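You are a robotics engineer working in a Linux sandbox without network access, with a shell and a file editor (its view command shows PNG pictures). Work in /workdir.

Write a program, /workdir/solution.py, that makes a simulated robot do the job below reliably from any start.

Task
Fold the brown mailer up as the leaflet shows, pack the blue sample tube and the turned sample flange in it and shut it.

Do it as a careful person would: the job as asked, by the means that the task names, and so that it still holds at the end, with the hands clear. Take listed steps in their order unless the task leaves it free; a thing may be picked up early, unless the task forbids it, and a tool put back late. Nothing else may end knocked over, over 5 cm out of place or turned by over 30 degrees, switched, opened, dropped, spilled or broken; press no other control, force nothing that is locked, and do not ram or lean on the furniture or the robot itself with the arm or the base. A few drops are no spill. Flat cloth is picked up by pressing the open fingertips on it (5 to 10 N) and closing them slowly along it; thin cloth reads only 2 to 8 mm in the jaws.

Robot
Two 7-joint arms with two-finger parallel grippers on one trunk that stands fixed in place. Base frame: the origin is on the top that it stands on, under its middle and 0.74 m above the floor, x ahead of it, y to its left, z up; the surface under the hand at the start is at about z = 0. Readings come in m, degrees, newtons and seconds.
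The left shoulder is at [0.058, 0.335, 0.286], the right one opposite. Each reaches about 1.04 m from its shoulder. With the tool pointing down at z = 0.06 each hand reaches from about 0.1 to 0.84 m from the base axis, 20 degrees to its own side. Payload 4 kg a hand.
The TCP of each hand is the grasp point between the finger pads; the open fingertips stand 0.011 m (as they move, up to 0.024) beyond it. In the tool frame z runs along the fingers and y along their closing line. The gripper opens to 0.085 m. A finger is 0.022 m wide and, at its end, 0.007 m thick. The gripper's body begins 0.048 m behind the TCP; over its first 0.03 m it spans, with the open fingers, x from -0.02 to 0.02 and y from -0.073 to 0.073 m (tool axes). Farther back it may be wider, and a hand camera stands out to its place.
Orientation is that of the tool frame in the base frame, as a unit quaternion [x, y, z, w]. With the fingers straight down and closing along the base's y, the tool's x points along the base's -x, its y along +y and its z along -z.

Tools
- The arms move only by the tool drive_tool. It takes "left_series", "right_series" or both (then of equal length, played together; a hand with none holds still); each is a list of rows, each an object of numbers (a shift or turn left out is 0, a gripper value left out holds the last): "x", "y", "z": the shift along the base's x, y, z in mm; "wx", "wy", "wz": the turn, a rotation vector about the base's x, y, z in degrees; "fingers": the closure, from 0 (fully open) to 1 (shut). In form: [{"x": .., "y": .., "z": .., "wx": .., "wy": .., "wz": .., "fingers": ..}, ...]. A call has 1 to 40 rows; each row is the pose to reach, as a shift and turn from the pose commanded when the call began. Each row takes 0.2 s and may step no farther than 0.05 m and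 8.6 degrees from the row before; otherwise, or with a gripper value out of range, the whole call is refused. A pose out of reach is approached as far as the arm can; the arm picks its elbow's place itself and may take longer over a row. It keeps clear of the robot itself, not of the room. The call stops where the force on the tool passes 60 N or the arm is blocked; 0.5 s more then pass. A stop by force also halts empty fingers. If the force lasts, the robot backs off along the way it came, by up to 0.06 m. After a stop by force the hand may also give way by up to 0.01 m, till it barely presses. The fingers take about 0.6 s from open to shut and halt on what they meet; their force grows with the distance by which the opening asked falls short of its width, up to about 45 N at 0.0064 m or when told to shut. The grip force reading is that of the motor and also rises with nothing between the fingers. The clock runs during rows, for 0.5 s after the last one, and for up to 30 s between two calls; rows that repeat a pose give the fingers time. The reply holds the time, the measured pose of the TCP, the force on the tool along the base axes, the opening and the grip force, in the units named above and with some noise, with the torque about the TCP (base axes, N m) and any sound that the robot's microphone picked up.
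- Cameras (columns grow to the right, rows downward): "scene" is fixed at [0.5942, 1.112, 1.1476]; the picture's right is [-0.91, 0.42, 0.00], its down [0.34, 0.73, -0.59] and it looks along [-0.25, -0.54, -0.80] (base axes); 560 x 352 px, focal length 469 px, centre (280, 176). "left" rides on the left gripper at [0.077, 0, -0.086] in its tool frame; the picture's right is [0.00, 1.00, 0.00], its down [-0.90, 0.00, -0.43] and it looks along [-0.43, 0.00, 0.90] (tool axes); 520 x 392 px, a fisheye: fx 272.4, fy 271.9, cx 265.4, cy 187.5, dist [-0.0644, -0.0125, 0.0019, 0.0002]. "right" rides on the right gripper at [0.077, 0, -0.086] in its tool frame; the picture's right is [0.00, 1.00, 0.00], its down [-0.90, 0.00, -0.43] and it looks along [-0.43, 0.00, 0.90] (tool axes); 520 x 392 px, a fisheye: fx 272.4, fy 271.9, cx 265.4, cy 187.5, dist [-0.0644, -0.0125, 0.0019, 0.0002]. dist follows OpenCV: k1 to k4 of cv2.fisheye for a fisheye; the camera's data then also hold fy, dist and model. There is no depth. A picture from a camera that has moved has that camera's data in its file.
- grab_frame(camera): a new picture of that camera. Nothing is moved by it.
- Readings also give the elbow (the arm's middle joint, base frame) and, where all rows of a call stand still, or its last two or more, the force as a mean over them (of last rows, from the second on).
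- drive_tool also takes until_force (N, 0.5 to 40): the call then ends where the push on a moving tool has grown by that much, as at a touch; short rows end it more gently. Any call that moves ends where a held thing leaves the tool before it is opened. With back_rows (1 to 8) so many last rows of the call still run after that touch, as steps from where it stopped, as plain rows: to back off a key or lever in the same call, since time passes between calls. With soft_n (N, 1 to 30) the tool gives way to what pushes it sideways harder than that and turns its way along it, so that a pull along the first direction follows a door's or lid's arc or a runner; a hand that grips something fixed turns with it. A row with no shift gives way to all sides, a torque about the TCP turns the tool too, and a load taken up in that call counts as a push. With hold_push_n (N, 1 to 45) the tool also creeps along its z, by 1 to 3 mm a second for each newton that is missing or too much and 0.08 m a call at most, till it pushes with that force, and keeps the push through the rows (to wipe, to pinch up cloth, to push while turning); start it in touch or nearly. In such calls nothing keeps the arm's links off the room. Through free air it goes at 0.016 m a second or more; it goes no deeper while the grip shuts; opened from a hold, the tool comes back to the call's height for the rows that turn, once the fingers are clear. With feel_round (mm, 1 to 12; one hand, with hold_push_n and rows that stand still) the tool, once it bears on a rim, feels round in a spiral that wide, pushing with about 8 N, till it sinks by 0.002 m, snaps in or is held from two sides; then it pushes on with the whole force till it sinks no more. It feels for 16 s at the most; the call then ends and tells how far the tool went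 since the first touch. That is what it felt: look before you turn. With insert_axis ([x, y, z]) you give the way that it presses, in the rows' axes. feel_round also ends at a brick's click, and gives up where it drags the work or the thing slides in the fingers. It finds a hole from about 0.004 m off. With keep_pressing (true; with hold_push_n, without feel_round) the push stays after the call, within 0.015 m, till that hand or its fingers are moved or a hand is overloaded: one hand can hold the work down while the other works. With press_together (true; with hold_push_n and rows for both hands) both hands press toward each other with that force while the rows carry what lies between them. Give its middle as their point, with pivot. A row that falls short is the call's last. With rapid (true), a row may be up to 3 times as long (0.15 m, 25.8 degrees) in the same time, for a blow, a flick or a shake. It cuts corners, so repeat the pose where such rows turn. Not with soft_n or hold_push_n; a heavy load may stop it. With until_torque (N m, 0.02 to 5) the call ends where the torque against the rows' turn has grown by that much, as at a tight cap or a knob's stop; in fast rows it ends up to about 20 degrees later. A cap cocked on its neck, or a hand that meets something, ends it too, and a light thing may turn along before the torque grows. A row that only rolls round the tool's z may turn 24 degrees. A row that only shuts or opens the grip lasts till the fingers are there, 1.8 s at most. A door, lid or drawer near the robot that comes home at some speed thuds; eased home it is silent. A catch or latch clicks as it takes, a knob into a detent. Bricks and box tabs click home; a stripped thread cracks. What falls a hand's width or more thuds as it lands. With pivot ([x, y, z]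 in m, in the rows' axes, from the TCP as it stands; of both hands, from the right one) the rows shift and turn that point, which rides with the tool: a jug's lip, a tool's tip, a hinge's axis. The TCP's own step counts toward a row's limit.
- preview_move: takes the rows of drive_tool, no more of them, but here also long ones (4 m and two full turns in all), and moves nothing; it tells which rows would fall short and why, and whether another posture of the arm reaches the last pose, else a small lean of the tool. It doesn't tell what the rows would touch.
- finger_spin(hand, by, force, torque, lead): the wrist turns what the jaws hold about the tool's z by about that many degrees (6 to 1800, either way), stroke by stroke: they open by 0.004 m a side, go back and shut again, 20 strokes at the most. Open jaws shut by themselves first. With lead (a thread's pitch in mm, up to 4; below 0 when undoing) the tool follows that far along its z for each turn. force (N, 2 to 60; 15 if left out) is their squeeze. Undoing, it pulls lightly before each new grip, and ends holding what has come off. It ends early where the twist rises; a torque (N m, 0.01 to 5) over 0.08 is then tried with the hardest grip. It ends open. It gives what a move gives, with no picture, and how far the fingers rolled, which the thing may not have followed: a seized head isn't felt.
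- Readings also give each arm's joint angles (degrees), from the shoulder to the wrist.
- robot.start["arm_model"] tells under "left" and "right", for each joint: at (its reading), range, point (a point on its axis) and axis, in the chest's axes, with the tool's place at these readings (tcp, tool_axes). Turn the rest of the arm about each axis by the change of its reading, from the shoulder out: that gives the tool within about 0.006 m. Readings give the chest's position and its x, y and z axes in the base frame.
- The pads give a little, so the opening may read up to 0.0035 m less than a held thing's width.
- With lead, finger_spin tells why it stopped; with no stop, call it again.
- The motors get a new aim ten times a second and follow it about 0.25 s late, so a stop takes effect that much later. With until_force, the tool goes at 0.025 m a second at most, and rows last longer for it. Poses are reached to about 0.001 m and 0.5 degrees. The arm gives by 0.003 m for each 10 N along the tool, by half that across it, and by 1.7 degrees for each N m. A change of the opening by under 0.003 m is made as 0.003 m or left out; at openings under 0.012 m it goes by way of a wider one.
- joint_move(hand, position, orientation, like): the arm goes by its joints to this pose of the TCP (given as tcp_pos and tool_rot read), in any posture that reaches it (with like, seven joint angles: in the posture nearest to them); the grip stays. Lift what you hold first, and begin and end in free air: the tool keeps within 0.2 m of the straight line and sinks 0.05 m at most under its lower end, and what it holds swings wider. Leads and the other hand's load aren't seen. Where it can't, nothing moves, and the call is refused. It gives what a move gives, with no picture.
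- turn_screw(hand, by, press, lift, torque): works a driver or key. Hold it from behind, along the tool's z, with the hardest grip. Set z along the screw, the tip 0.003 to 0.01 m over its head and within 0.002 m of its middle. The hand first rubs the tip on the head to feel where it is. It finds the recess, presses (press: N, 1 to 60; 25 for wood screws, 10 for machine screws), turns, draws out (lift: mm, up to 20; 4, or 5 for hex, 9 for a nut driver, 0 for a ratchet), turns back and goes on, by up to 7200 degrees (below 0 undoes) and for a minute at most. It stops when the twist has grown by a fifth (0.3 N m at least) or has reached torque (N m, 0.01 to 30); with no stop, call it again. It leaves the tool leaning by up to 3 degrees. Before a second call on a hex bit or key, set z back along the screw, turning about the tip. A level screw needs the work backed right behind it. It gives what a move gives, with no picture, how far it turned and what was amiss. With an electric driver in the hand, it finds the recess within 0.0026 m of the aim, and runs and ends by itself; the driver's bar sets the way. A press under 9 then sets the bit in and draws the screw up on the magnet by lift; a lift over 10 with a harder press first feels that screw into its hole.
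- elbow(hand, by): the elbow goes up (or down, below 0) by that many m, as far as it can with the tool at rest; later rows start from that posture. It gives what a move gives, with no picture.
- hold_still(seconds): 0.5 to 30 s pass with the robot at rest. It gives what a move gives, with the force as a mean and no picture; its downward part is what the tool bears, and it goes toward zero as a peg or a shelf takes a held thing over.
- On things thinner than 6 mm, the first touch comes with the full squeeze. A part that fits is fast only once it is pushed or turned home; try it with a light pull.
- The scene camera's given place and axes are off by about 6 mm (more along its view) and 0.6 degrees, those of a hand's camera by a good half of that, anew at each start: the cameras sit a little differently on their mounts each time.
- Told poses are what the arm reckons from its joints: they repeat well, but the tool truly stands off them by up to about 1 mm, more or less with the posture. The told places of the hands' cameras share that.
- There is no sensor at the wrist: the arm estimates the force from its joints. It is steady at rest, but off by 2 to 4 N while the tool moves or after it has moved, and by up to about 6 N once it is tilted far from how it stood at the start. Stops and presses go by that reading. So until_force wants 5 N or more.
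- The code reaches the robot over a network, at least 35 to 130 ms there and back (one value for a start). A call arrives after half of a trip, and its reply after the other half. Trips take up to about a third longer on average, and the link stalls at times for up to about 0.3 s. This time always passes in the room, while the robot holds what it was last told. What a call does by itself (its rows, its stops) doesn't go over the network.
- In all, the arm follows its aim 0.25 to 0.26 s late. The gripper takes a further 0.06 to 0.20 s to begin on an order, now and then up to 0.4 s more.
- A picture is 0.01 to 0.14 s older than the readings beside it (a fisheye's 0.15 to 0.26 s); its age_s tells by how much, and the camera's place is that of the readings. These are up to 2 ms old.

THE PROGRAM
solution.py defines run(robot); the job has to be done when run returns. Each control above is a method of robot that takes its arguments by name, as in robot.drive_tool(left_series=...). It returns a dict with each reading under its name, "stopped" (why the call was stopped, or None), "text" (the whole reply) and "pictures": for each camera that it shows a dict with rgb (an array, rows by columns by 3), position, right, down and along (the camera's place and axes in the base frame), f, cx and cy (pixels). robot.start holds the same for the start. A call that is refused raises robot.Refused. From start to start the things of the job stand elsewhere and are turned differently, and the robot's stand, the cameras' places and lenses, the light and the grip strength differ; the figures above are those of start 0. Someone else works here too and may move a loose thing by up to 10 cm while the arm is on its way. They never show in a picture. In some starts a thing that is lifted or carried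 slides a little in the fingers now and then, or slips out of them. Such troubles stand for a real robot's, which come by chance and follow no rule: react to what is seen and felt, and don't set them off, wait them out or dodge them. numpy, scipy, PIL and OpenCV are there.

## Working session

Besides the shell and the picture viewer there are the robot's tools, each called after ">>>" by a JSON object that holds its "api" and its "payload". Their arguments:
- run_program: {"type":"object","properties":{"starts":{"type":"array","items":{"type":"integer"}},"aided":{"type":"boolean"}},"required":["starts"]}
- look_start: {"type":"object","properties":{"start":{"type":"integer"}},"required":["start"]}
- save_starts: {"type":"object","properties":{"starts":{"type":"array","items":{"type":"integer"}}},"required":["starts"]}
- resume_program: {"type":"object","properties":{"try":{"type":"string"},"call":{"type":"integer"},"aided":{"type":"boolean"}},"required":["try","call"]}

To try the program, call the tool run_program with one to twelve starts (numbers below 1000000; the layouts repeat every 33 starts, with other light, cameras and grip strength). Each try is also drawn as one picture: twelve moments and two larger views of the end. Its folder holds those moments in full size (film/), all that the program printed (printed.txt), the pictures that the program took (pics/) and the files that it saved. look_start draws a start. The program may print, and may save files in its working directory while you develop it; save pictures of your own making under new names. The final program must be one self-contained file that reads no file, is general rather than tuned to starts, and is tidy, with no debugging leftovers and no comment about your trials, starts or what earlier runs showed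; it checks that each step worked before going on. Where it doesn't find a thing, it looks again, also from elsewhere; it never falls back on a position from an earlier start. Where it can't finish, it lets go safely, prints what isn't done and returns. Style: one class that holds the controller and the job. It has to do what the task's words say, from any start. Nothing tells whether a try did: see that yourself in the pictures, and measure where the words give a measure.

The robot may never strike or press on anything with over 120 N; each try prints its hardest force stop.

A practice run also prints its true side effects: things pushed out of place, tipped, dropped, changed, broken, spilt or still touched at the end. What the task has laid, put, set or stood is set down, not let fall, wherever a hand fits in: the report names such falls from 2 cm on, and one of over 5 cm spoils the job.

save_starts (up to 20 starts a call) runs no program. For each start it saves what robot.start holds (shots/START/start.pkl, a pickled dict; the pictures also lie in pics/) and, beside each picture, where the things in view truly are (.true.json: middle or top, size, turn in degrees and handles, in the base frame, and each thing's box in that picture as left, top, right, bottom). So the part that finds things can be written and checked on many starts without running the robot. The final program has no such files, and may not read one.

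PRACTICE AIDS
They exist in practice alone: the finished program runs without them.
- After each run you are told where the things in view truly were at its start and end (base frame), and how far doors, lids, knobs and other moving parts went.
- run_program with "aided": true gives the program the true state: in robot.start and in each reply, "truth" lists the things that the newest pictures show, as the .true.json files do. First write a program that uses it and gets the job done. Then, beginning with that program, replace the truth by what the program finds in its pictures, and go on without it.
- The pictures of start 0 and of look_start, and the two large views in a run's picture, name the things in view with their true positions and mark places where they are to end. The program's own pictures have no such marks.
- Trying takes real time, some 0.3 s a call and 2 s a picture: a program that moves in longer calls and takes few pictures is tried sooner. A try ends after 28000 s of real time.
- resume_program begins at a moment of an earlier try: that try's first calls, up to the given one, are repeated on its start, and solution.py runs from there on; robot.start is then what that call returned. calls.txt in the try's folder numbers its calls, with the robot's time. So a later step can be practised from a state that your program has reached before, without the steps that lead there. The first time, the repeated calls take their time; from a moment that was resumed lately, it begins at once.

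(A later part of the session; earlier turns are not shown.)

```bash
cd /workdir && cat src/c_fold.py src/d_do.py
```

```text
    # ---- The folds

    @staticmethod
    def against(point, normal, rot, length=0.0):
        """Where the shut fingertips stand when they just touch a plane through a point from the normal's side."""
        depth = 11 * abs(normal @ rot[:, 0]) + 8 * abs(normal @ rot[:, 1]) + length * max(normal @ rot[:, 2], 0)
        return point + normal * depth

    @staticmethod
    def beside(point, outward, rot):
        """Where the shut fingertips stand when their end touches a point from a side."""
        return point + rot[:, :2] @ ([11, 8] * np.clip(4 * np.asarray(outward) @ rot[:, :2], -1, 1))

    def over_bend(self, sign, x, rot):
        """Keys that push the front (-1) or back (+1) wall over by its outer face, and let it come back."""
        keys = []
        for angle, then in ((90, None), (115, None), (135, None), (158 + 2 * sign, "dwell"), (110, None)):
            cos, sin = heading(angle)
            along, normal = np.array([0, sign * cos, sin]), np.array([0, sign * sin, -cos])
            touch = np.array([x, sign * 59, CARD / 2]) + 48 * along + CARD / 2 * normal
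            keys.append(Key(self.beside(touch, (0, sign, 0), rot), rot, 0, 10, then))
        return keys

    def rub(self, outward, camera, give, way):
        """Keys that set the shut fingertips down outside an edge and then lead their inner side along
        a way of (point, lean, pace)."""
        outward = np.array([*outward, 0.0])
        rots = [attitude(camera, lean * outward[:2]) for _, lean, _ in way]
        keys = [Key(self.beside(np.array(point, float), outward, rot), rot, 0, pace)
                for (point, _, pace), rot in zip(way, rots)]
        down = keys[0]._replace(tip=keys[0].tip + 20 * outward, pace=10, then="touch")
        return [withdrawn(down, 30), down, keys[0]._replace(then="feel", give=give * outward)] + keys[1:]

    def front_fold(self, shape):
        """Rub the front wall's edge up with a fingertip, then bend the wall past upright till it sets."""
        strokes = []
        for camera in ((0, -1), (1, 0), (-1, 0), (0, 1)):
            for x in (30, -30):
                keys = self.rub((0, -1), camera, 10, [
                    ((x, -59 - 62.5 * heading(angle)[0] + press, 62.5 * heading(angle)[1]), lean, 4) for
                    angle, lean, press in ((0, 0, 10), (10, 0, 10), (20, 0, 10), (30, 4, 9), (40, 10, 8), (48, 15, 6))])
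                rot = keys[-1].rot
                strokes.append(keys + self.over_bend(-1, x, rot) + [Key((x, -100, 50), rot), Key((x, -110, 90), rot)])
        return Fold("front wall", strokes, [shape] + [{**shape, "front": a} for a in (50, 90, 120, 145, 86)],
                    self.holds([(0, 15), (-25, 15), (25, 15), (0, 35)], 44), 40, (0, -6))

    def back_fold(self, shape):
        """Rub the lid's far edge up till it stays up a little, plough under it to the back wall and bend
        that past upright."""
        strokes = []
        for x in (0, 40, -40):
            keys = self.rub((0, 1), (0, 1), 5, [((x, y, z), lean, pace) for y, z, lean, pace in (
                (288, 0, 0, 4), (287, 12, 0, 6), (283, 35, 4, 6), (272, 60, 10, 6), (255, 66, 10, 6),
                (305, 62, 10, 20), (308, 6, 10, 20), (284, 6, 12, 8), (273, 36, 22, 8), (258, 72, 30, 8),
                (235, 113, 30, 10), (200, 150, 30, 12), (150, 178, 30, 14), (95, 187, 30, 14),
                (52, 191, 30, 14), (150, 178, 30, 25), (245, 135, 30, 25), (235, 60, 30, 25), (200, 14, 30, 20),
                (130, 25, 30, 12), (90, 36, 30, 10), (76, 45, 28, 10))])
            rot = keys[-1].rot
            strokes.append(keys + self.over_bend(1, x, rot) + [Key((x, 110, 50), rot), Key((x, 170, 60), rot)])
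        return Fold("back wall", strokes, [shape] + [{**shape, "back": back, "lid": lid, "tuck": 13}
                                                     for back, lid in ((30, 18), (80, 15), (82, -23))],
                    [Key((x, -28, CARD), attitude((0, -1), (0, -15)), 44, then="press") for x in (0, 35, -35)], 25, (0, 2))

    def ear_fold(self, shape, side, sign):
        """Swing an ear of the front (-1) or back (+1) wall round, past square, till it sets."""
        wall = "back" if sign > 0 else "front"
        name = f"{wall} ear{'+' if side > 0 else '-'}"
        cos, sin = heading(shape[wall])
        along, inward = np.array([0, sign * cos, sin]), np.array([0, -sign * sin, cos])
        outward = np.array([side, 0.0, 0.0])
        root = np.array([side * 100, sign * 59, CARD / 2])

        def key(angle, radius=40, off=0.0, pace=8):
            late = np.clip((angle - 20) / 70, 0, 1)
            rot = attitude((side, 0), (side * (34 - 20 * late), -10) if sign > 0 else (side * 10, 12 * late - 12))
            cos, sin = heading(angle)
            normal = sin * outward - cos * inward
            touch = (root + (20 + 8 * late) * along + radius * (cos * outward + sin * inward)
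                     + (CARD / 2 + off) * normal)
            return Key(self.against(touch, normal, rot, 22), rot, 0, pace)

        keys = [key(-15, 85, 12, 20), key(-15, 51, 15, 20)]
        keys.insert(0, keys[0]._replace(tip=keys[0].tip + 50 * UP))
        keys += [key(10, 52), key(35, 49), key(60, 44), key(90), key(120), key(146)._replace(then="dwell"),
                 key(110), key(66, 42)]
        keys.append(keys[-1]._replace(tip=keys[-1].tip + 60 * UP + 15 * outward, pace=20))
        return Fold(name, [keys], [{**shape, name: a} for a in (0, 90, 140, 80)],
                    self.holds([(-side * 35, -5), (-side * 55, -5)], 45) if sign > 0 else
                    self.wall_grips((-side * 30, -side * 55)), 20)

    @staticmethod
    def straddle(side, inner, outer, pace=4, then=None):
        """The key that puts the ends of the two pads at two places (x, z) across a side wall."""
        (x, z), (across, rise) = np.add(inner, outer) / 2, np.subtract(outer, inner)
        lean = np.degrees(np.arctan2(-rise, across))
        return Key((side * x, -2, z), attitude((0, -1), (side * lean, 0)), np.hypot(across, rise), pace, then)

    def side_fold(self, shape, side, holds):
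        """Rub a side wall's edge up, pinch it and raise the wall, then press the strip on its top flat till it sets."""
        mark = "+" if side > 0 else "-"

        def bent(outer, top, inner):
            return {**shape, "outer" + mark: outer, "top" + mark: top, "inner" + mark: inner}

        def pinch(stage, gap=0, then=None):
            touch, normal = self.on_card(stage, "inner" + mark, side * 205, -2)
            lean = np.degrees(np.arctan2(-normal[2], side * normal[0]))
            return Key(touch - CARD / 2 * normal, attitude((0, -1), (side * lean, 0)), gap, 10, then)

        keys = self.rub((side, 0), (0, -1), 5, [((side * x, -2, z), lean, pace) for x, z, lean, pace in (
            (230, 0, 0, 4), (229, 12, 0, 5), (224, 30, 4, 6), (213, 46, 10, 6), (203, 52, 10, 6), (225, 75, 20, 15))])
        grip = pinch(bent(0, 10, 42), 58, "grip")
        keys += [grip._replace(tip=grip.tip + [side * 32, 0, rise], pace=20, then=None) for rise in (45, 0)]
        keys += [grip, pinch(bent(20, 10, 32)), pinch(bent(45, 10, 24)), pinch(bent(80, 7, 10), 0, "dwell"),
                 pinch(bent(60, 10, 20)), pinch(bent(50, 10, 20), 30)]
        keys.append(withdrawn(keys[-1], 45))
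        for x, z, lean, pace, then in (
                (235, 125, 25, 25, None), (230, 32, 30, 25, None), (176, 34, 30, 15, None), (158, 57, 28, 8, None),
                (136, 72, 22, 8, None), (111, 78, 14, 6, None), (104, 73, 8, 3, None), (97, 69, 4, 3, None),
                (89, 67, 0, 3, None), (88, 61, 0, 3, "dwell"), (90, 74, 0, 4, None), (120, 92, 10, 10, None),
                (175, 85, 20, 15, None), (190, 130, 20, 25, None)):
            rot = attitude((0, -1), (side * lean, 0))
            keys.append(Key(self.beside(np.array([side * x, -2, z]), (side, 0, 0), rot), rot, 0, pace, then))
        return Fold("side wall" + mark, [keys], [bent(*angles) for angles in (
            (0, 0, 0), (45, 10, 24), (90, 20, 20), (90, 80, 15), (52, 48, 15))], holds, 20)

    def lock_fold(self, shape, side, holds):
        """Roll a creased side wall over the ears, pinch its foot to the outer wall and press its tabs home."""
        mark = "+" if side > 0 else "-"
        keys = [self.straddle(side, *key) for key in (
            ((175, 135), (222, 112), 20), ((170, 84), (217, 60), 20), ((115, 86), (162, 58), 10), ((87, 82), (136, 54), 8),
            ((68, 74), (118, 46), 6), ((60, 62), (109, 42), 5), ((63, 50), (108, 38)), ((68, 38), (108, 32)),
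            ((72, 24), (108, 22)), ((76, 13), (107, 13)), ((88, 12), (106, 12)), ((100, 11), (100, 11), 4, "pause"),
            ((60, 14), (140, 14), 20, "pause"), ((60, 90), (140, 90), 20), ((100, 85), (100, 85), 20, "pause"),
            ((100, 70), (100, 70), 8), ((100, 54), (100, 54), 3, "pause"), ((100, 70), (100, 70), 5),
            ((100, 120), (100, 120), 25))]
        shapes = [shape, {**shape, "outer" + mark: 90, "top" + mark: 70, "inner" + mark: 25}, {**shape, **LOCKED[side]}]
        return Fold("inner wall" + mark, [keys], shapes, holds, 20)

    @staticmethod
    def ear_grips(side):
        """Ways to pinch a back ear and stand the back wall upright with it."""
        hinge, tilt = np.array([0, 59, CARD / 2]), turn((1, 0, 0), 14)
        grips = [Key(np.array([side * 102, 36, 30]), attitude((0, camera), (0, lean)), 40, 15, "grip")
                 for camera in (-1, 1) for lean in (0, -12, 12, -25)]
        return [key._replace(give=Key(hinge + tilt @ (key.tip - hinge) - 3 * UP, tilt @ key.rot, 0, 4)) for key in grips]

    @staticmethod
    def wall_grips(places, press=5):
        """Ways to pinch the standing front wall, upright ones first, and press it down by some mm."""
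        grips = [Key((x, -60, 34), attitude((camera, 0), (lean, -2)), 44, 15, "grip")
                 for lean in (0, 15, -15, 28, -28) for x in places for camera in (1, -1)]
        return [key._replace(give=Key(key.tip - press * UP, key.rot, 0, 4)) if press else key for key in grips]

    @staticmethod
    def on_card(shape, name, x, y):
        """Where a point on the underside of the flat blank is in a shape, and the normal there."""
        rot, shift = panel_frames(shape)[name]
        return rot @ [x, y, 0] + shift, -rot[:, 2]

    def wing_fold(self, shape, side):
        """Swing a wing of the lid round from behind, past square, while the other hand pinches the lid."""
        name = "wing" + ("+" if side > 0 else "-")
        keys = []
        for angle, lean, off, pace, then in (
                (0, (34, 24), 16, 15, None), (0, (34, 24), 0, 8, None), (25, (34, 18), 0, 8, None),
                (55, (34, 12), 0, 8, None), (85, (30, 6), 0, 8, None), (115, (26, 0), 0, 8, None),
                (148, (22, 0), 0, 8, "dwell"), (115, (26, 0), 0, 10, None), (75, (30, 6), 12, 12, None)):
            rot = attitude((side, 0), (side * lean[0], lean[1]))
            touch, normal = self.on_card({**shape, name: angle}, name, side * 130, 185)
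            keys.append(Key(self.beside(touch + off * normal, normal, rot), rot, 0, pace, then))
        keys = [withdrawn(keys[0], 60)] + keys + [withdrawn(keys[-1], 60)]
        grips = []
        for x in (0, -30):
            touch, normal = self.on_card(shape, "lid", side * x, 226)
            grips += [Key(touch - CARD / 2 * normal, attitude((camera, 0), (lean, self.slope(normal))), 70, 15, "grip")
                      for lean in (0, -side * 12) for camera in (-side, side)]
        return Fold(name, [keys], [{**shape, name: angle} for angle in (0, 60, 148, 86)], grips, 0)

    @staticmethod
    def slope(normal):
        """How far a panel with some normal leans back."""
        return -np.degrees(np.arctan2(normal[2], normal[1]))

    def tuck_fold(self, shape):
        """Pinch the tuck flap and bend it forward while the lid goes back, till both creases set."""
        strokes = []
        shapes = [{**shape, "lid": lid, "tuck": tuck} for lid, tuck in (
            (shape["lid"], shape["tuck"]), (-36, 40), (-48, 62), (-58, 84), (-66, 104), (-52, 80), (-38, 58))]
        for x, camera in ((0, 1), (0, -1), (45, 1), (-45, -1)):
            keys = []
            for stage, then in zip(shapes, ("grip", None, None, None, "dwell", None, None)):
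                touch, normal = self.on_card(stage, "tuck", x, 266)
                rot = attitude((camera, 0), (0, self.slope(normal)))
                keys.append(Key(touch - CARD / 2 * normal, rot, 60 * (then == "grip"), 10, then))
            keys.append(keys[-1]._replace(gap=40, pace=15, then="pause"))
            strokes.append([withdrawn(keys[0], 60)] + keys + [withdrawn(keys[-1], 60)])
        return Fold("tuck flap", strokes, shapes, self.wall_grips((65, -65)), 0)

    def lid_fold(self, shape):
        """Swing the lid over with one finger, turn the tuck flap in with the other and press the lid home."""
        strokes = []
        way = ((shape["lid"], 32, 12), (shape["lid"], 32, 0), (-15, 32, 0), (5, 32, 0), (25, 28, 0), (42, 18, 0), (55, 6, 0))
        for camera in (1, -1):
            def key(rear, front, pace=8, then=None):
                """The key that puts the ends of the two pads at two places."""
                _, across, drop = rear - front
                return Key((rear + front) / 2, attitude((camera, 0), (0, -np.degrees(np.arctan2(drop, across)))),
                           np.hypot(across, drop), pace, then)

            def on_lid(lid, off=0):
                touch, normal = self.on_card({**shape, "lid": lid}, "lid", 0, 208)
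                return touch + off * normal

            def ahead(rear, lean, gap):
                return rear + gap * np.array([0, -heading(lean)[0], heading(lean)[1]])

            keys = [key(on_lid(lid, off), ahead(on_lid(lid, off), lean, 82), 10) for lid, lean, off in way]
            keys += [key(on_lid(lid), self.on_card({**shape, "lid": lid, "tuck": tuck}, "tuck", 0, 236.4 + radius)[0], 5)
                     for lid, tuck, radius in ((56, 62, 36), (56, 88, 34), (57, 112, 32), (63, 112, 31), (70, 107, 28))]
            keys += [key(on_lid(lid), ahead(on_lid(lid), lean, gap), pace, then) for lid, lean, gap, pace, then in (
                (72, -15, 62, 8, None), (82, -5, 62, 5, None), (94, -5, 62, 3, "dwell"), (80, -5, 62, 3, None))]
            strokes.append([withdrawn(keys[0], 70)] + keys + [withdrawn(keys[-1], 70)])
        holds = [Key((side * 107, -8, 66), attitude((side * camera, 0), (side * lean, 0)), 50)
                 for lean in (20, 30) for camera in (1, -1) for side in (1, -1)]
        shapes = [{**shape, "lid": lid, "tuck": tuck} for lid, tuck in ((shape["lid"], 58), (0, 58), (30, 58), (56, 58))]
        return Fold("lid", strokes, shapes + [FOLDED], holds, 20)

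    @staticmethod
    def holds(places, gap):
        """Ways to press both fingertips on the mailer's floor, upright ones first."""
        return [Key((x, y, CARD), attitude(heading(camera), lean * heading(camera)), gap)
                for lean in (0, 15, -15, 28, -28) for x, y in places for camera in range(0, 360, 30)
                if abs(y) + (gap / 2 + 7) * abs(heading(camera)[0]) + 11 * abs(heading(camera)[1]) < 52]
    # ---- Doing a fold

    def approach(self, hand, keys, poses=None, pose=None):
        """Bring a hand to the first of some keys, with the other hand out of the way of them all."""
        poses = self.pose[None] if poses is None else poses
        other = self.present_balls(OTHER[hand])
        if self.holder is None:
            for key in keys:
                if ball_gap(*self.reach(hand, *tool_pose(poses, key), key.gap)[2:], *other).min() < 0.04:
                    self.park(OTHER[hand])
                    break
        self.travel(hand, *tool_pose(self.pose if pose is None else pose, keys[0]), keys[0].gap)

    def take_hold(self, hand, key, force):
        """Press the fingertips on the card or, for a key that says so, pinch it between them."""
        if key.then == "grip":
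            self.approach(hand, [withdrawn(key, 65), key])
            self.stroke(hand, [key])
            if key.give:
                self.stroke(hand, [key.give])
        else:
            self.approach(hand, [raised(key, 70), key])
            self.bear_on(hand, key, force)
        self.holder = hand

    def bear_on(self, hand, key, force):
        """Lower a hand onto the card till it presses with about a force."""
        self.move(hand, tool_pose(self.pose, raised(key, 8))[0])
        unloaded = self.force(hand)[2]
        self.move(hand, self.aim[hand][0] - (0.008 + force * 0.0003) * UP, pace=0.005)
        for _ in range(5):
            missing = force - (self.force(hand)[2] - unloaded)
            if abs(missing) < 2.0 + 0.08 * force:
                return
            self.move(hand, self.aim[hand][0] - min(missing * 0.00032, 0.005) * UP)
        raise Failed(f"the {hand} hand finds nothing to press on")

    def let_go(self, key):
        hand, self.holder = self.holder, None
        if key.then == "grip":
            key = (key.give or key)._replace(gap=key.gap, pace=15, then="pause")
            self.stroke(hand, [key, withdrawn(key, 65)])
        else:
            self.stroke(hand, [raised(key, 10)._replace(pace=10), raised(key, 80)._replace(pace=40)])

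    def stroke(self, hand, keys):
        """Lead a hand through keys. After a touch, heights count from the table as it was felt."""
        way, lift = [], 0.0
        for index, key in enumerate(keys):
            position, rot = tool_pose(self.pose, key)
            way.append((position + (lift - 0.002 * (key.then == "touch")) * UP, rot, key.gap, key.pace / 1000))
            if key.then or index == len(keys) - 1:
                if not self.drive({hand: way}):
                    raise Failed(f"the {hand} hand was stopped in a fold")
                way = []
            if key.then == "touch":
                lift = self.measured(hand)[0][2] - position[2] - 0.0003
            elif key.then == "feel":
                self.feel_edge(hand, key, lift)
            elif key.then == "dwell":
                self.call("hold_still", seconds=7)
            elif key.then == "grip":
                self.move(hand, tool_pose(self.pose, key._replace(gap=0))[0], gap=0, pace=0.005)
                if not 0.7 < self.opening(hand) < 8:
                    raise Failed(f"the card is not between the fingers of the {hand} hand")

    def feel_edge(self, hand, key, lift):
        """Correct the mailer's pose till the arm gives as much as a key against an edge asks for."""
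        outward = spin(self.pose[2]) @ unit(key.give)
        for _ in range(5):
            missing = np.linalg.norm(key.give) / 1000 - (self.measured(hand)[0] - self.aim[hand][0]) @ outward
            if -0.0012 < missing < 0.0002 * np.linalg.norm(key.give):
                return
            self.pose = self.pose - missing * outward
            self.move(hand, tool_pose(self.pose, key)[0] + lift * UP, pace=0.004)
        raise Failed(f"the {hand} hand does not find the edge of the card")

    def perform(self, fold, worker, keys, hold):
        self.take_hold(OTHER[worker], hold, fold.force)
        if any(fold.brace):
            self.move(self.holder, self.aim[self.holder][0] + spin(self.pose[2]) @ [*fold.brace, 0] / 1000)
        self.approach(worker, keys)
        self.stroke(worker, keys[1:])
        self.shape = fold.shapes[-1]
        self.let_go(hold)
```

```bash
cd /workdir && sed -n 26,70p src/b_arm.py && cat src/e_plan.py
```

```text
        self.casts = {}  # each camera's tint of the grey mat
        self.mounts = {camera: np.zeros(6) for camera in (*HANDS, "scene")}  # how each sits off its told place

    # ---- Arm model: the elbow stays above the line from shoulder to wrist.

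    def measured(self, hand):
        return (np.array(self.reading[hand + "_tcp_pos"], float),
                Rotation.from_quat(self.reading[hand + "_tool_rot"]).as_matrix())

    def joints(self, hand, position, rot):
        """Six joint angles that reach tool poses, and the slack left to reach and joint limits."""
        upper, fore, tool = self.links[hand]
        wrist = position - tool * rot[..., 2] - self.shoulder[hand]
        distance = np.linalg.norm(wrist, axis=-1)
        pan = np.arctan2(wrist[..., 1], wrist[..., 0])
        bend = np.arccos(np.clip((distance ** 2 - upper ** 2 - fore ** 2) / (2 * upper * fore), -1, 1))
        lift = (np.arccos(wrist[..., 2] / distance)
                - np.arctan2(fore * np.sin(bend), upper + fore * np.cos(bend)))
        rest = np.swapaxes(spin(pan) @ spin(lift + bend, 2, 0), -1, -2) @ (rot * [-1, -1, 1])
        angles = np.stack([pan, lift, bend, np.arctan2(rest[..., 1, 2], rest[..., 0, 2]),
                           np.arccos(np.clip(rest[..., 2, 2], -1, 1)),
                           np.arctan2(rest[..., 2, 1], -rest[..., 2, 0])], axis=-1)
        return angles, np.minimum(self.joint_slack(hand, angles), np.minimum(distance - 0.25, 0.722 - distance))

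    def joint_slack(self, hand, angles):
        """Distance from the joints' limits; the wrist also keeps in front of the mast and off the shoulder's axis."""
        least, most = (-100, 150) if hand == "left" else (-150, 100)
        low, high = np.radians([[least, -40, 10, -140, 14, -170], [most, 100, 146, 140, 113, 170]])
        radius = np.sin(np.cumsum(angles[..., 1:3], axis=-1)) @ self.links[hand][:2]
        return np.minimum((np.minimum(angles - low, high - angles) * [0.3, 0.3, 1.0, 0.3, 0.3, 0.2]).min(-1),
                          radius - 0.2)

    def forward(self, hand, angles):
        """TCP position, tool axes and elbow for six joint angles."""
        upper, fore, tool = self.links[hand]
        pan, lift, bend, twist, flex, roll = np.moveaxis(angles, -1, 0)
        elbow = self.shoulder[hand] + upper * (spin(pan) @ spin(lift, 2, 0))[..., 2]
        forearm = spin(pan) @ spin(lift + bend, 2, 0)
        rot = forearm @ spin(twist) @ spin(flex, 2, 0) @ spin(roll) * [-1, -1, 1]
        return elbow + fore * forearm[..., 2] + tool * rot[..., 2], rot, elbow

    def arm_balls(self, hand, position, rot, elbow, gap):
        """Spheres that cover the hand, the forearm and the upper arm."""
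        centres, radii = hand_balls(gap)
        wrist = position - self.links[hand][2] * rot[..., 2]
    # ---- Where to do a fold

    def usable_holds(self, fold):
        """For each stroke of a fold: the holds that keep clear of it and of the card, with their clearance."""
        if id(fold) not in self.hold_lists:
            cloud = np.vstack([card_points(shape, 8) for shape in fold.shapes] + [UP[None]])
            card = cKDTree(cloud[cloud[:, 2] > 0.012])
            radii = hand_balls(0)[1]
            holders = np.array([key_balls(raised(hold, 0))[0] for hold in fold.holds])
            room = np.min([card.query(holders + height * UP)[0] - radii for height in (0, 0.03, 0.07)], 0) + 0.008
            room = room[:, 9 * (fold.holds[0].tip[2] > 2 * CARD):].min(-1)
            lists = []
            for keys in fold.strokes:
                gaps = np.min([ball_gap(key_balls(key)[0], radii, holders, radii) for key in keys], 0) - 0.008
                lists.append([pair for pair in zip(fold.holds, np.minimum(room, gaps)) if pair[1] > 0.01])
            self.hold_lists[id(fold)] = (fold, lists)
        return self.hold_lists[id(fold)][1]

    def card_slack(self, poses, shapes):
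        """Clearance of the mailer in some shapes, at many poses. Flat card passes under the trunk."""
        cloud = np.vstack([card_points(shape, 30, filled=False) for shape in shapes])
        cloud = cloud[np.unique(np.round(cloud / 0.025), axis=0, return_index=True)[1]]
        floor = np.array([[x, y, 0] for x in (-0.1, 0.1) for y in (-0.06, 0.06)])
        slack = self.table_margin(placed(poses, floor)).min(-1) - 0.01
        for part in np.array_split(np.flatnonzero(slack > -0.03), 1 + len(poses) // 3000):
            points = placed(poses[part], cloud)
            slack[part] = np.minimum(slack[part], self.room_distance(points).min(-1))
            if (cloud[:, 2] > 0.004).any():
                slack[part] = np.minimum(slack[part], self.trunk_distance(points[:, cloud[:, 2] > 0.004]).min(-1))
        return slack

    @staticmethod
    def footprint(shapes, keys=()):
        """A search tree of the places, in the mailer's frame, where card or fingers come near the table."""
        cloud = np.vstack([card_points(shape, 15) for shape in shapes] + [key_balls(key)[0] for key in keys])
        return cKDTree(cloud[cloud[:, 2] < 0.045, :2])

    def item_slack(self, poses, footprint, items=None):
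        """Clearance of a footprint from the things to pack, at many poses of the mailer."""
        slack = np.ones(len(poses))
        for name, pose in (self.items if items is None else items).items():
            half, radius = ITEM_SIZES[name]
            for point in placed(pose, np.outer([-half, 0, half], [1, 0, 0])):
                offset = np.einsum("ni,nij->nj", point - poses * [1, 1, 0], spin(poses[:, 2]))
                slack = np.minimum(slack, footprint.query(offset[:, :2])[0] - radius - 0.01)
        return slack

    def fold_slack(self, fold, poses, enough=0.03):
        """For each pose of the mailer: the best slack for a fold and the (hand, keys, hold) that give it."""
        base = self.card_slack(poses, fold.shapes)
        best, choice = np.zeros(len(poses)), np.full(len(poses), None)
        for keys, holds in zip(fold.strokes, self.usable_holds(fold)):
            for worker in HANDS:
                live = np.flatnonzero(np.minimum(base, enough) > best + 0.002)
                slack, roll, trail = base[live], None, []
                for index, key in enumerate(keys):
                    if not len(live):
                        break
                    position, rot = tool_pose(poses[live], key)
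                    angles, room, balls, radii = self.reach(worker, position, rot, key.gap)
                    if key.then == "touch":
                        room = np.minimum(room, self.table_margin(position) - 0.015)
                    if roll is not None:
                        room[np.abs(angles[:, 5] - roll) > np.pi] = -1
                    if index % 3 == 1 or key.then:
                        trail.append(balls[:, 8:].astype(np.float32))
                    keep = np.minimum(slack, room) > best[live]
                    live, slack, roll = live[keep], np.minimum(slack, room)[keep], angles[keep, 5]
                    trail = [part[keep] for part in trail]
                for hold, clear in holds:
                    todo = np.flatnonzero(np.minimum(np.minimum(slack, clear), enough) > best[live] + 0.002)
                    if not len(todo):
                        continue
                    room = np.minimum(slack[todo], clear)
                    for key in (withdrawn(hold, 65) if hold.then == "grip" else raised(hold, 70), hold):
                        _, more, balls, radii = self.reach(OTHER[worker], *tool_pose(poses[live[todo]], key), key.gap)
                        keep = np.minimum(room, more) > best[live[todo]]
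                        todo, room, balls = todo[keep], np.minimum(room, more)[keep], balls[keep].astype(np.float32)
                    for part in trail:
                        room = np.minimum(room, ball_gap(part[todo], radii[8:], balls[:, 8:], radii[8:]) - 0.008)
                    for index, value in zip(live[todo], room):
                        if value > best[index]:
                            best[index], choice[index] = value, (worker, keys, hold)
        return best, choice

    def handle_slack(self, hand, key, poses):
        return np.minimum(*(self.reach(hand, *tool_pose(poses, k), k.gap)[1] for k in (key, withdrawn(key, 65))))

    def cell(self, poses):
        """Indices of the grid poses nearest to some poses."""
        where = np.round(local(self.table, poses * [1, 1, 0])[..., :2] / GRID_STEP).astype(int)
        turn_index = np.round(poses[..., 2] / (2 * np.pi) * GRID[2]).astype(int)
        return np.ravel_multi_index((where[..., 0] + GRID[0] // 2, where[..., 1] + GRID[1] // 2, turn_index),
                                    GRID, mode=("clip", "clip", "wrap"))

    def survey(self, folds):
        """For a grid of mailer poses, find how much slack each fold has and where the mailer can be led."""
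        cells = np.indices(GRID).reshape(3, -1).T
        self.grid = placed(self.table, (cells - np.array(GRID) // 2) * [GRID_STEP, GRID_STEP, 0])
        self.grid[:, 2] = cells[:, 2] * 2 * np.pi / GRID[2]
        edges = []
        for step in ((1, 0, 0), (0, 1, 0), (1, 1, 0), (1, -1, 0), (0, 0, 1)):
            target = np.ravel_multi_index((cells + step).T, GRID, mode=("clip", "clip", "wrap"))
            edges.append((np.arange(len(cells)), target, np.full(len(cells), 0.5 * np.linalg.norm(step))))
        self.edges = [np.concatenate(part) for part in zip(*edges)]
        held = np.zeros(len(self.grid), bool)
        near = self.card_slack(self.grid, [FOLDED]) > 0
        for key in self.wall_grips((40, -40), 0)[::3]:
            for hand in HANDS:
                todo = np.flatnonzero(near & ~held)
                held[todo] = self.handle_slack(hand, key, self.grid[todo]) > 0.005
        near &= np.max([np.linalg.norm(self.grid[:, :2] - shoulder[:2], axis=1)
                        for shoulder in self.shoulder.values()], axis=0) < 0.95
        self.stages, self.push_ways = [], self.pushes()
        for fold in folds:
            slack, free = np.zeros(len(self.grid)), np.zeros(len(self.grid))
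            slack[near] = self.fold_slack(fold, self.grid[near])[0]
            movable = held if fold.shapes[0] else np.ones(len(self.grid), bool)
            free[movable] = self.card_slack(self.grid[movable], fold.shapes[:1])
            self.stages.append(Stage(slack, free, self.footprint(fold.shapes, fold.strokes[0]),
                                     self.footprint(fold.shapes[:1])))

    @staticmethod
    def risk(slack):
        """The cost, in seconds, of working with little slack."""
        return np.where(slack > 0.003, 80 * np.clip(1 - slack / 0.028, 0, 1) ** 2, np.inf)

    def plan(self, first, item_cost):
        """For each fold from the first on: the cost of the rest if it is done at a grid pose, the cost if
        the mailer may be moved before, and the next grid pose on that way."""
        count, rest, policies = len(self.grid), 0.0, []
        for stage in self.stages[:first - 1 if first else None:-1]:
            here = rest + self.risk(stage.slack)
            live = np.flatnonzero(np.isfinite(here))
            here[live] += np.where(self.item_slack(self.grid[live], stage.busy) < 0.02, item_cost, 0)
            toll = np.where(stage.free > 0.008, np.where(stage.free > 0.025, 1.0, 4.0), np.inf)
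            live = np.flatnonzero(np.isfinite(toll))
            toll[live] += np.where(self.item_slack(self.grid[live], stage.covered) < 0.012, item_cost / 10, 0)
            start, end, weight = self.edges
            weight = np.r_[weight * (toll[start] + toll[end]) / 2, here + 1]
            start, end = np.r_[start, np.full(count, count)], np.r_[end, np.arange(count)]
            usable = np.isfinite(weight) & (start != end)
            graph = sparse.csr_matrix((weight[usable], (start[usable], end[usable])), (count + 1, count + 1))
            moved, onward = dijkstra(graph, False, count, return_predecessors=True)
            policies.insert(0, Policy(here, moved[:count] + REGRIP, onward[:count]))
            rest = np.minimum(here, moved[:count] + REGRIP)
        return policies

    def lead_way(self, stage, policy, shape, start):
        """Mailer poses, close together, that lead from a pose to where a fold is best done."""
        nearby = np.unique(self.cell(start + np.mgrid[-2:3, -2:3, -2:3].reshape(3, -1).T * [0.025, 0.025, 0.15]))
        offsets = self.grid[nearby] - start
        offsets[:, 2] = 0.25 * wrap(offsets[:, 2])
        cost = policy.moved[nearby] + 150 * np.linalg.norm(offsets, axis=1)
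        if not np.isfinite(cost.min()):
            raise Failed("there is no way to lead the mailer to where the next fold can be done")
        cells = [nearby[cost.argmin()]]
        while policy.onward[cells[-1]] < len(self.grid):
            cells.append(policy.onward[cells[-1]])
        corners = np.vstack([start, self.grid[cells]])

        def slack(poses):
            return np.minimum(self.card_slack(poses, [shape]), self.item_slack(poses, stage.covered))

        room, way, index = slack(corners), [start[None]], 0
        while index < len(corners) - 1:
            for goal in range(len(corners) - 1, index, -1):
                poses = between(way[-1][-1], corners[goal])
                if goal == index + 1 or (np.isfinite(policy.moved[self.cell(poses[3:])]).all() and
                                         slack(poses).min() >= min(room[index:goal + 1].min(), 0.02) - 0.002):
                    break
            way.append(poses[1:])
            index = goal
        return np.vstack(way)

    # ---- Moving the mailer

    def lead(self, way):
        """Slide the mailer along a way by its front wall, changing grips where needed."""
        while len(way) > 1:
            options = []
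            for order, key in enumerate(self.wall_grips((40, -40), 0)):
                for hand in HANDS:
                    roll = self.joints(hand, *tool_pose(way, key))[0][:, 5]
                    slack = self.handle_slack(hand, key, way)
                    good = np.cumprod((slack > 0) & (np.abs(np.diff(roll, prepend=roll[0])) < 1)).sum()
                    if good > 1:
                        options.append((good + 100 * min(slack[:good].min(), 0.02) - 0.02 * order, good, hand, key))
            if not options:
                raise Failed("no hand can lead the mailer on")
            _, good, hand, key = max(options, key=lambda option: option[0])
            self.approach(hand, [withdrawn(key, 65), key], way[:good])
            self.take_hold(hand, key, 0)
            goals = tool_pose(way[np.r_[2:good:2, good - 1]], key._replace(gap=0))
            if not self.drive({hand: [(position, rot, 0, 0.03) for position, rot in zip(*goals)]}):
                raise Failed("the mailer is stuck")
            self.pose, way = way[good - 1], way[good - 1:]
            self.let_go(key)

    @staticmethod
    def pushes():
        """Ways to move the flat blank, as (keys, direction, steps of the blank, steps of the hand).

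        Pushed square at an edge, it slides in the way that costs the least friction work. Rubbed on
        top, it follows the fingertips half way, since they grip it no better than the table does.
        """
        edges = [((x, -121.5), 90, 76, (-20, 0, 20) if x == 0 else (0,)) for x in (-50, 0, 50)]
        edges.append(((0, 293), -90, 76, (-20, 0, 20)))
        for side in (1, -1):
            inward = 90 + 90 * side
            edges += [((side * 238, 0), inward, 52, (-15, 15)), ((side * 143, 190), inward, 22, (0,)),
                      ((side * 152, -84), inward, 20, (0,)), ((side * 204, -54.5), 90 + 2.3 * side, 40, (0,)),
                      ((side * 204, 54.5), -90 - 2.3 * side, 40, (0,))]
        support, pushes = card_points({}, 15)[:, :2], []
        for point, inward, gap, offsets in edges:
            normal, along = heading(inward), heading(inward + 90)
            keys = [Key((*(point - 11 * normal), 0), attitude(camera * normal), gap) for camera in (1, -1)]
            for offset in offsets:
                contact = (point + offset * along) / 1000
                swing = (support - contact) @ [[0, 1], [-1, 0]]
                drift, rate = optimize.fmin(
                    lambda twist: np.linalg.norm(normal + twist[0] * along + twist[1] * swing, axis=1).sum(),
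                    (0.1, 0.5), disp=False)
                step = 0.02 * np.r_[normal + drift * along - rate * contact @ [[0, 1], [-1, 0]], rate]
                step[:2] = spin(step[2] / 2)[:2, :2] @ step[:2]
                steps = [np.zeros(3)]
                for _ in range(11):
                    steps.append(composed(steps[-1], step))
                pushes.append((keys, normal, np.array(steps), np.array(steps)))
        for direction in range(0, 360, 45):
            steps = np.outer(0.018 * np.arange(6), [*heading(direction), 0])
            keys = [Key((*(-45 * heading(direction)), CARD), attitude(heading(camera), lean * heading(camera)))
                    for lean in (0, 20) for camera in range(0, 360, 90)]
            pushes.append((keys, None, steps, 2 * steps))
        return pushes

    def possible_pushes(self, starts):
        """Every push that a hand can make from some poses, as (start's index, cost, push)."""
        found = {}
        for number, (keys, inward, steps, hand_steps) in enumerate(self.push_ways):
            ways, tracks = composed(starts[:, None], steps), composed(starts[:, None], hand_steps)
            card = self.card_slack(ways.reshape(-1, 3), [{}]).reshape(len(starts), -1)
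            items = self.item_slack(ways.reshape(-1, 3), self.stages[0].covered).reshape(len(starts), -1)
            for key, hand in ((key, hand) for key in keys for hand in HANDS):
                position, rot = tool_pose(tracks, key)
                angles, slack, balls, radii = self.reach(hand, position, rot, key.gap)
                slack = np.minimum(slack, self.table_margin(position) - 0.05)
                slack[:, 0] -= 0.012
                good = ((slack > 0.003) & (card >= np.minimum(card[:, :1] - 0.001, 0.025))
                        & (np.abs(angles[..., 5] - angles[:, :1, 5]) < 2.5))
                toll = ((items < np.minimum(items[:, :1] - 0.001, 0.025))
                        | ((self.item_distance(balls) - radii).min(-1) < 0.025))
                cost = REGRIP + np.arange(len(steps)) + ITEM_COST * np.maximum.accumulate(toll, axis=1)
                cost += 300 * np.maximum(0.025 - np.minimum.accumulate(slack, axis=1), 0)
                for row, step in np.argwhere(np.cumprod(good, axis=1)[:, 1:]) + [0, 1]:
                    if cost[row, step] < found.get((number, row, step), (0, np.inf))[1]:
                        found[number, row, step] = (row, cost[row, step], Push(
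                            hand, key, inward, ways[row, :step + 1], tracks[row, :step + 1]))
        return list(found.values())

    def push_plan(self, fold, policy):
        """The best series of pushes toward a pose for the first fold that leaves room for error."""
        beam, best = [(0.0, self.pose, [])], (np.inf, [])
        for _ in range(6):
            moves = self.possible_pushes(np.array([pose for _, pose, _ in beam]))
            if not moves:
                break
            costs = np.array([beam[row][0] + cost for row, cost, _ in moves])
            series = [beam[row][2] + [push] for row, _, push in moves]
            ends = np.array([push.way[-1] for _, _, push in moves])
            error = np.array([0.014 + 0.0012 * len(push.way) for _, _, push in moves])[:, None, None]
            around = self.cell(ends[:, None] + np.r_[np.zeros((1, 3)), np.eye(3), -np.eye(3)] * error * [1, 1, 4])
            moved = policy.moved[around[:, 0]]
            done = costs + np.minimum(policy.here[around], moved[:, None] + 120).mean(1)
            tried = np.argsort(done)[:40]
            done = done[tried] + self.risk(self.fold_slack(fold, ends[tried])[0]) / 2
            if done.min() < best[0]:
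                best = (done.min(), series[tried[done.argmin()]])
            order = np.argsort(costs + moved)
            order = order[np.sort(np.unique(self.cell(ends[order]) // 2, return_index=True)[1])]
            beam = [(costs[i], ends[i], series[i]) for i in order[:40] if costs[i] + moved[i] + 10 < best[0]]
            if not beam:
                break
        return best[1]

    def push(self, hand, key, inward, way, track):
        """Move the flat blank along a way, with the fingertips on the table at its edge or on top of it."""
        start = key if inward is None else key._replace(tip=key.tip - np.r_[14 * inward, 0])
        self.approach(hand, [raised(start, 50), key], track)
        if inward is None:
            self.bear_on(hand, key, 14)
        else:
            self.stroke(hand, [start._replace(pace=10, then="touch")])
        height = self.aim[hand][0][2] + 0.0005 * (inward is not None)
        goals = [(np.r_[position[:2], height], rot, key.gap, 0.02) for position, rot in zip(*tool_pose(track, key))]
        if not self.drive({hand: goals}):
            raise Failed("the blank is stuck")
        self.pose = track[-1]
        self.stroke(hand, [raised(start, 3), raised(start, 60)._replace(pace=40)])
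        self.pose = way[-1]

    def sweeps(self, index, policies, pose):
        """Where the mailer will probably be if a fold is done at a pose, as (poses, footprint) for all that follows."""
        swept = [(pose[None], self.stages[index].busy)]
        for stage, policy in zip(self.stages[index + 1:], policies[1:]):
            cells = [self.cell(pose)]
            if policy.moved[cells[0]] < policy.here[cells[0]]:
                while policy.onward[cells[-1]] < len(self.grid):
                    cells.append(policy.onward[cells[-1]])
                swept.append((self.grid[cells], stage.covered))
                pose = self.grid[cells[-1]]
            swept.append((pose[None], stage.busy))
        return swept

    def ready(self, fold, stage, policies, patience):
        """The (hand, keys, hold) for a fold if the mailer is best left where it is for it."""
        (slack,), (choice,) = self.fold_slack(fold, self.pose[None])
        cell = self.cell(self.pose)
        rest = min(policies[1].here[cell], policies[1].moved[cell], 1e4) if policies[1:] else 0.0
        if self.item_slack(self.pose[None], stage.busy)[0] < 0.008:
            rest += ITEM_COST
        return choice if self.risk(slack) + rest < policies[0].moved[cell] + patience else None

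    def bring(self, index, fold):
        """Move the mailer till a fold can be done; returns the working hand, its keys and the hold."""
        stage, flat, pushes = self.stages[index], not fold.shapes[0], []
        for attempt in range(16):
            self.locate()
            policies = self.plan(index, ITEM_COST)
            choice = self.ready(fold, stage, policies, 20 * attempt + 30 * flat)
            if choice:
                swept = [(self.pose[None], stage.busy)]
            elif flat:
                pushes = self.push_plan(fold, policies[0])
                if not pushes:
                    break
                swept = [(push.way, self.footprint([{}], [push.key])) for push in pushes]
            else:
                swept = [(self.lead_way(stage, policies[0], fold.shapes[0], self.pose), stage.covered)]
            blocking = [name for name in self.items if self.blocks(name, *swept[0])]
            if blocking:
                self.put_aside(blocking[0], swept + self.sweeps(index, policies, swept[-1][0][-1]))
            elif choice:
                return choice
            elif flat:
                self.push(*pushes[0])
            else:
                self.lead(swept[0][0])
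        raise Failed(f"the mailer cannot be brought to where its {fold.name} can be folded")

    def blocks(self, name, poses, footprint):
        """Whether a thing to pack lies in the way of a footprint that goes through some poses."""
        slack = self.item_slack(poses, footprint, {name: self.items[name]})
        return slack.min() < 0.008 and (len(slack) == 1 or slack.min() < slack[0] - 0.001)
```

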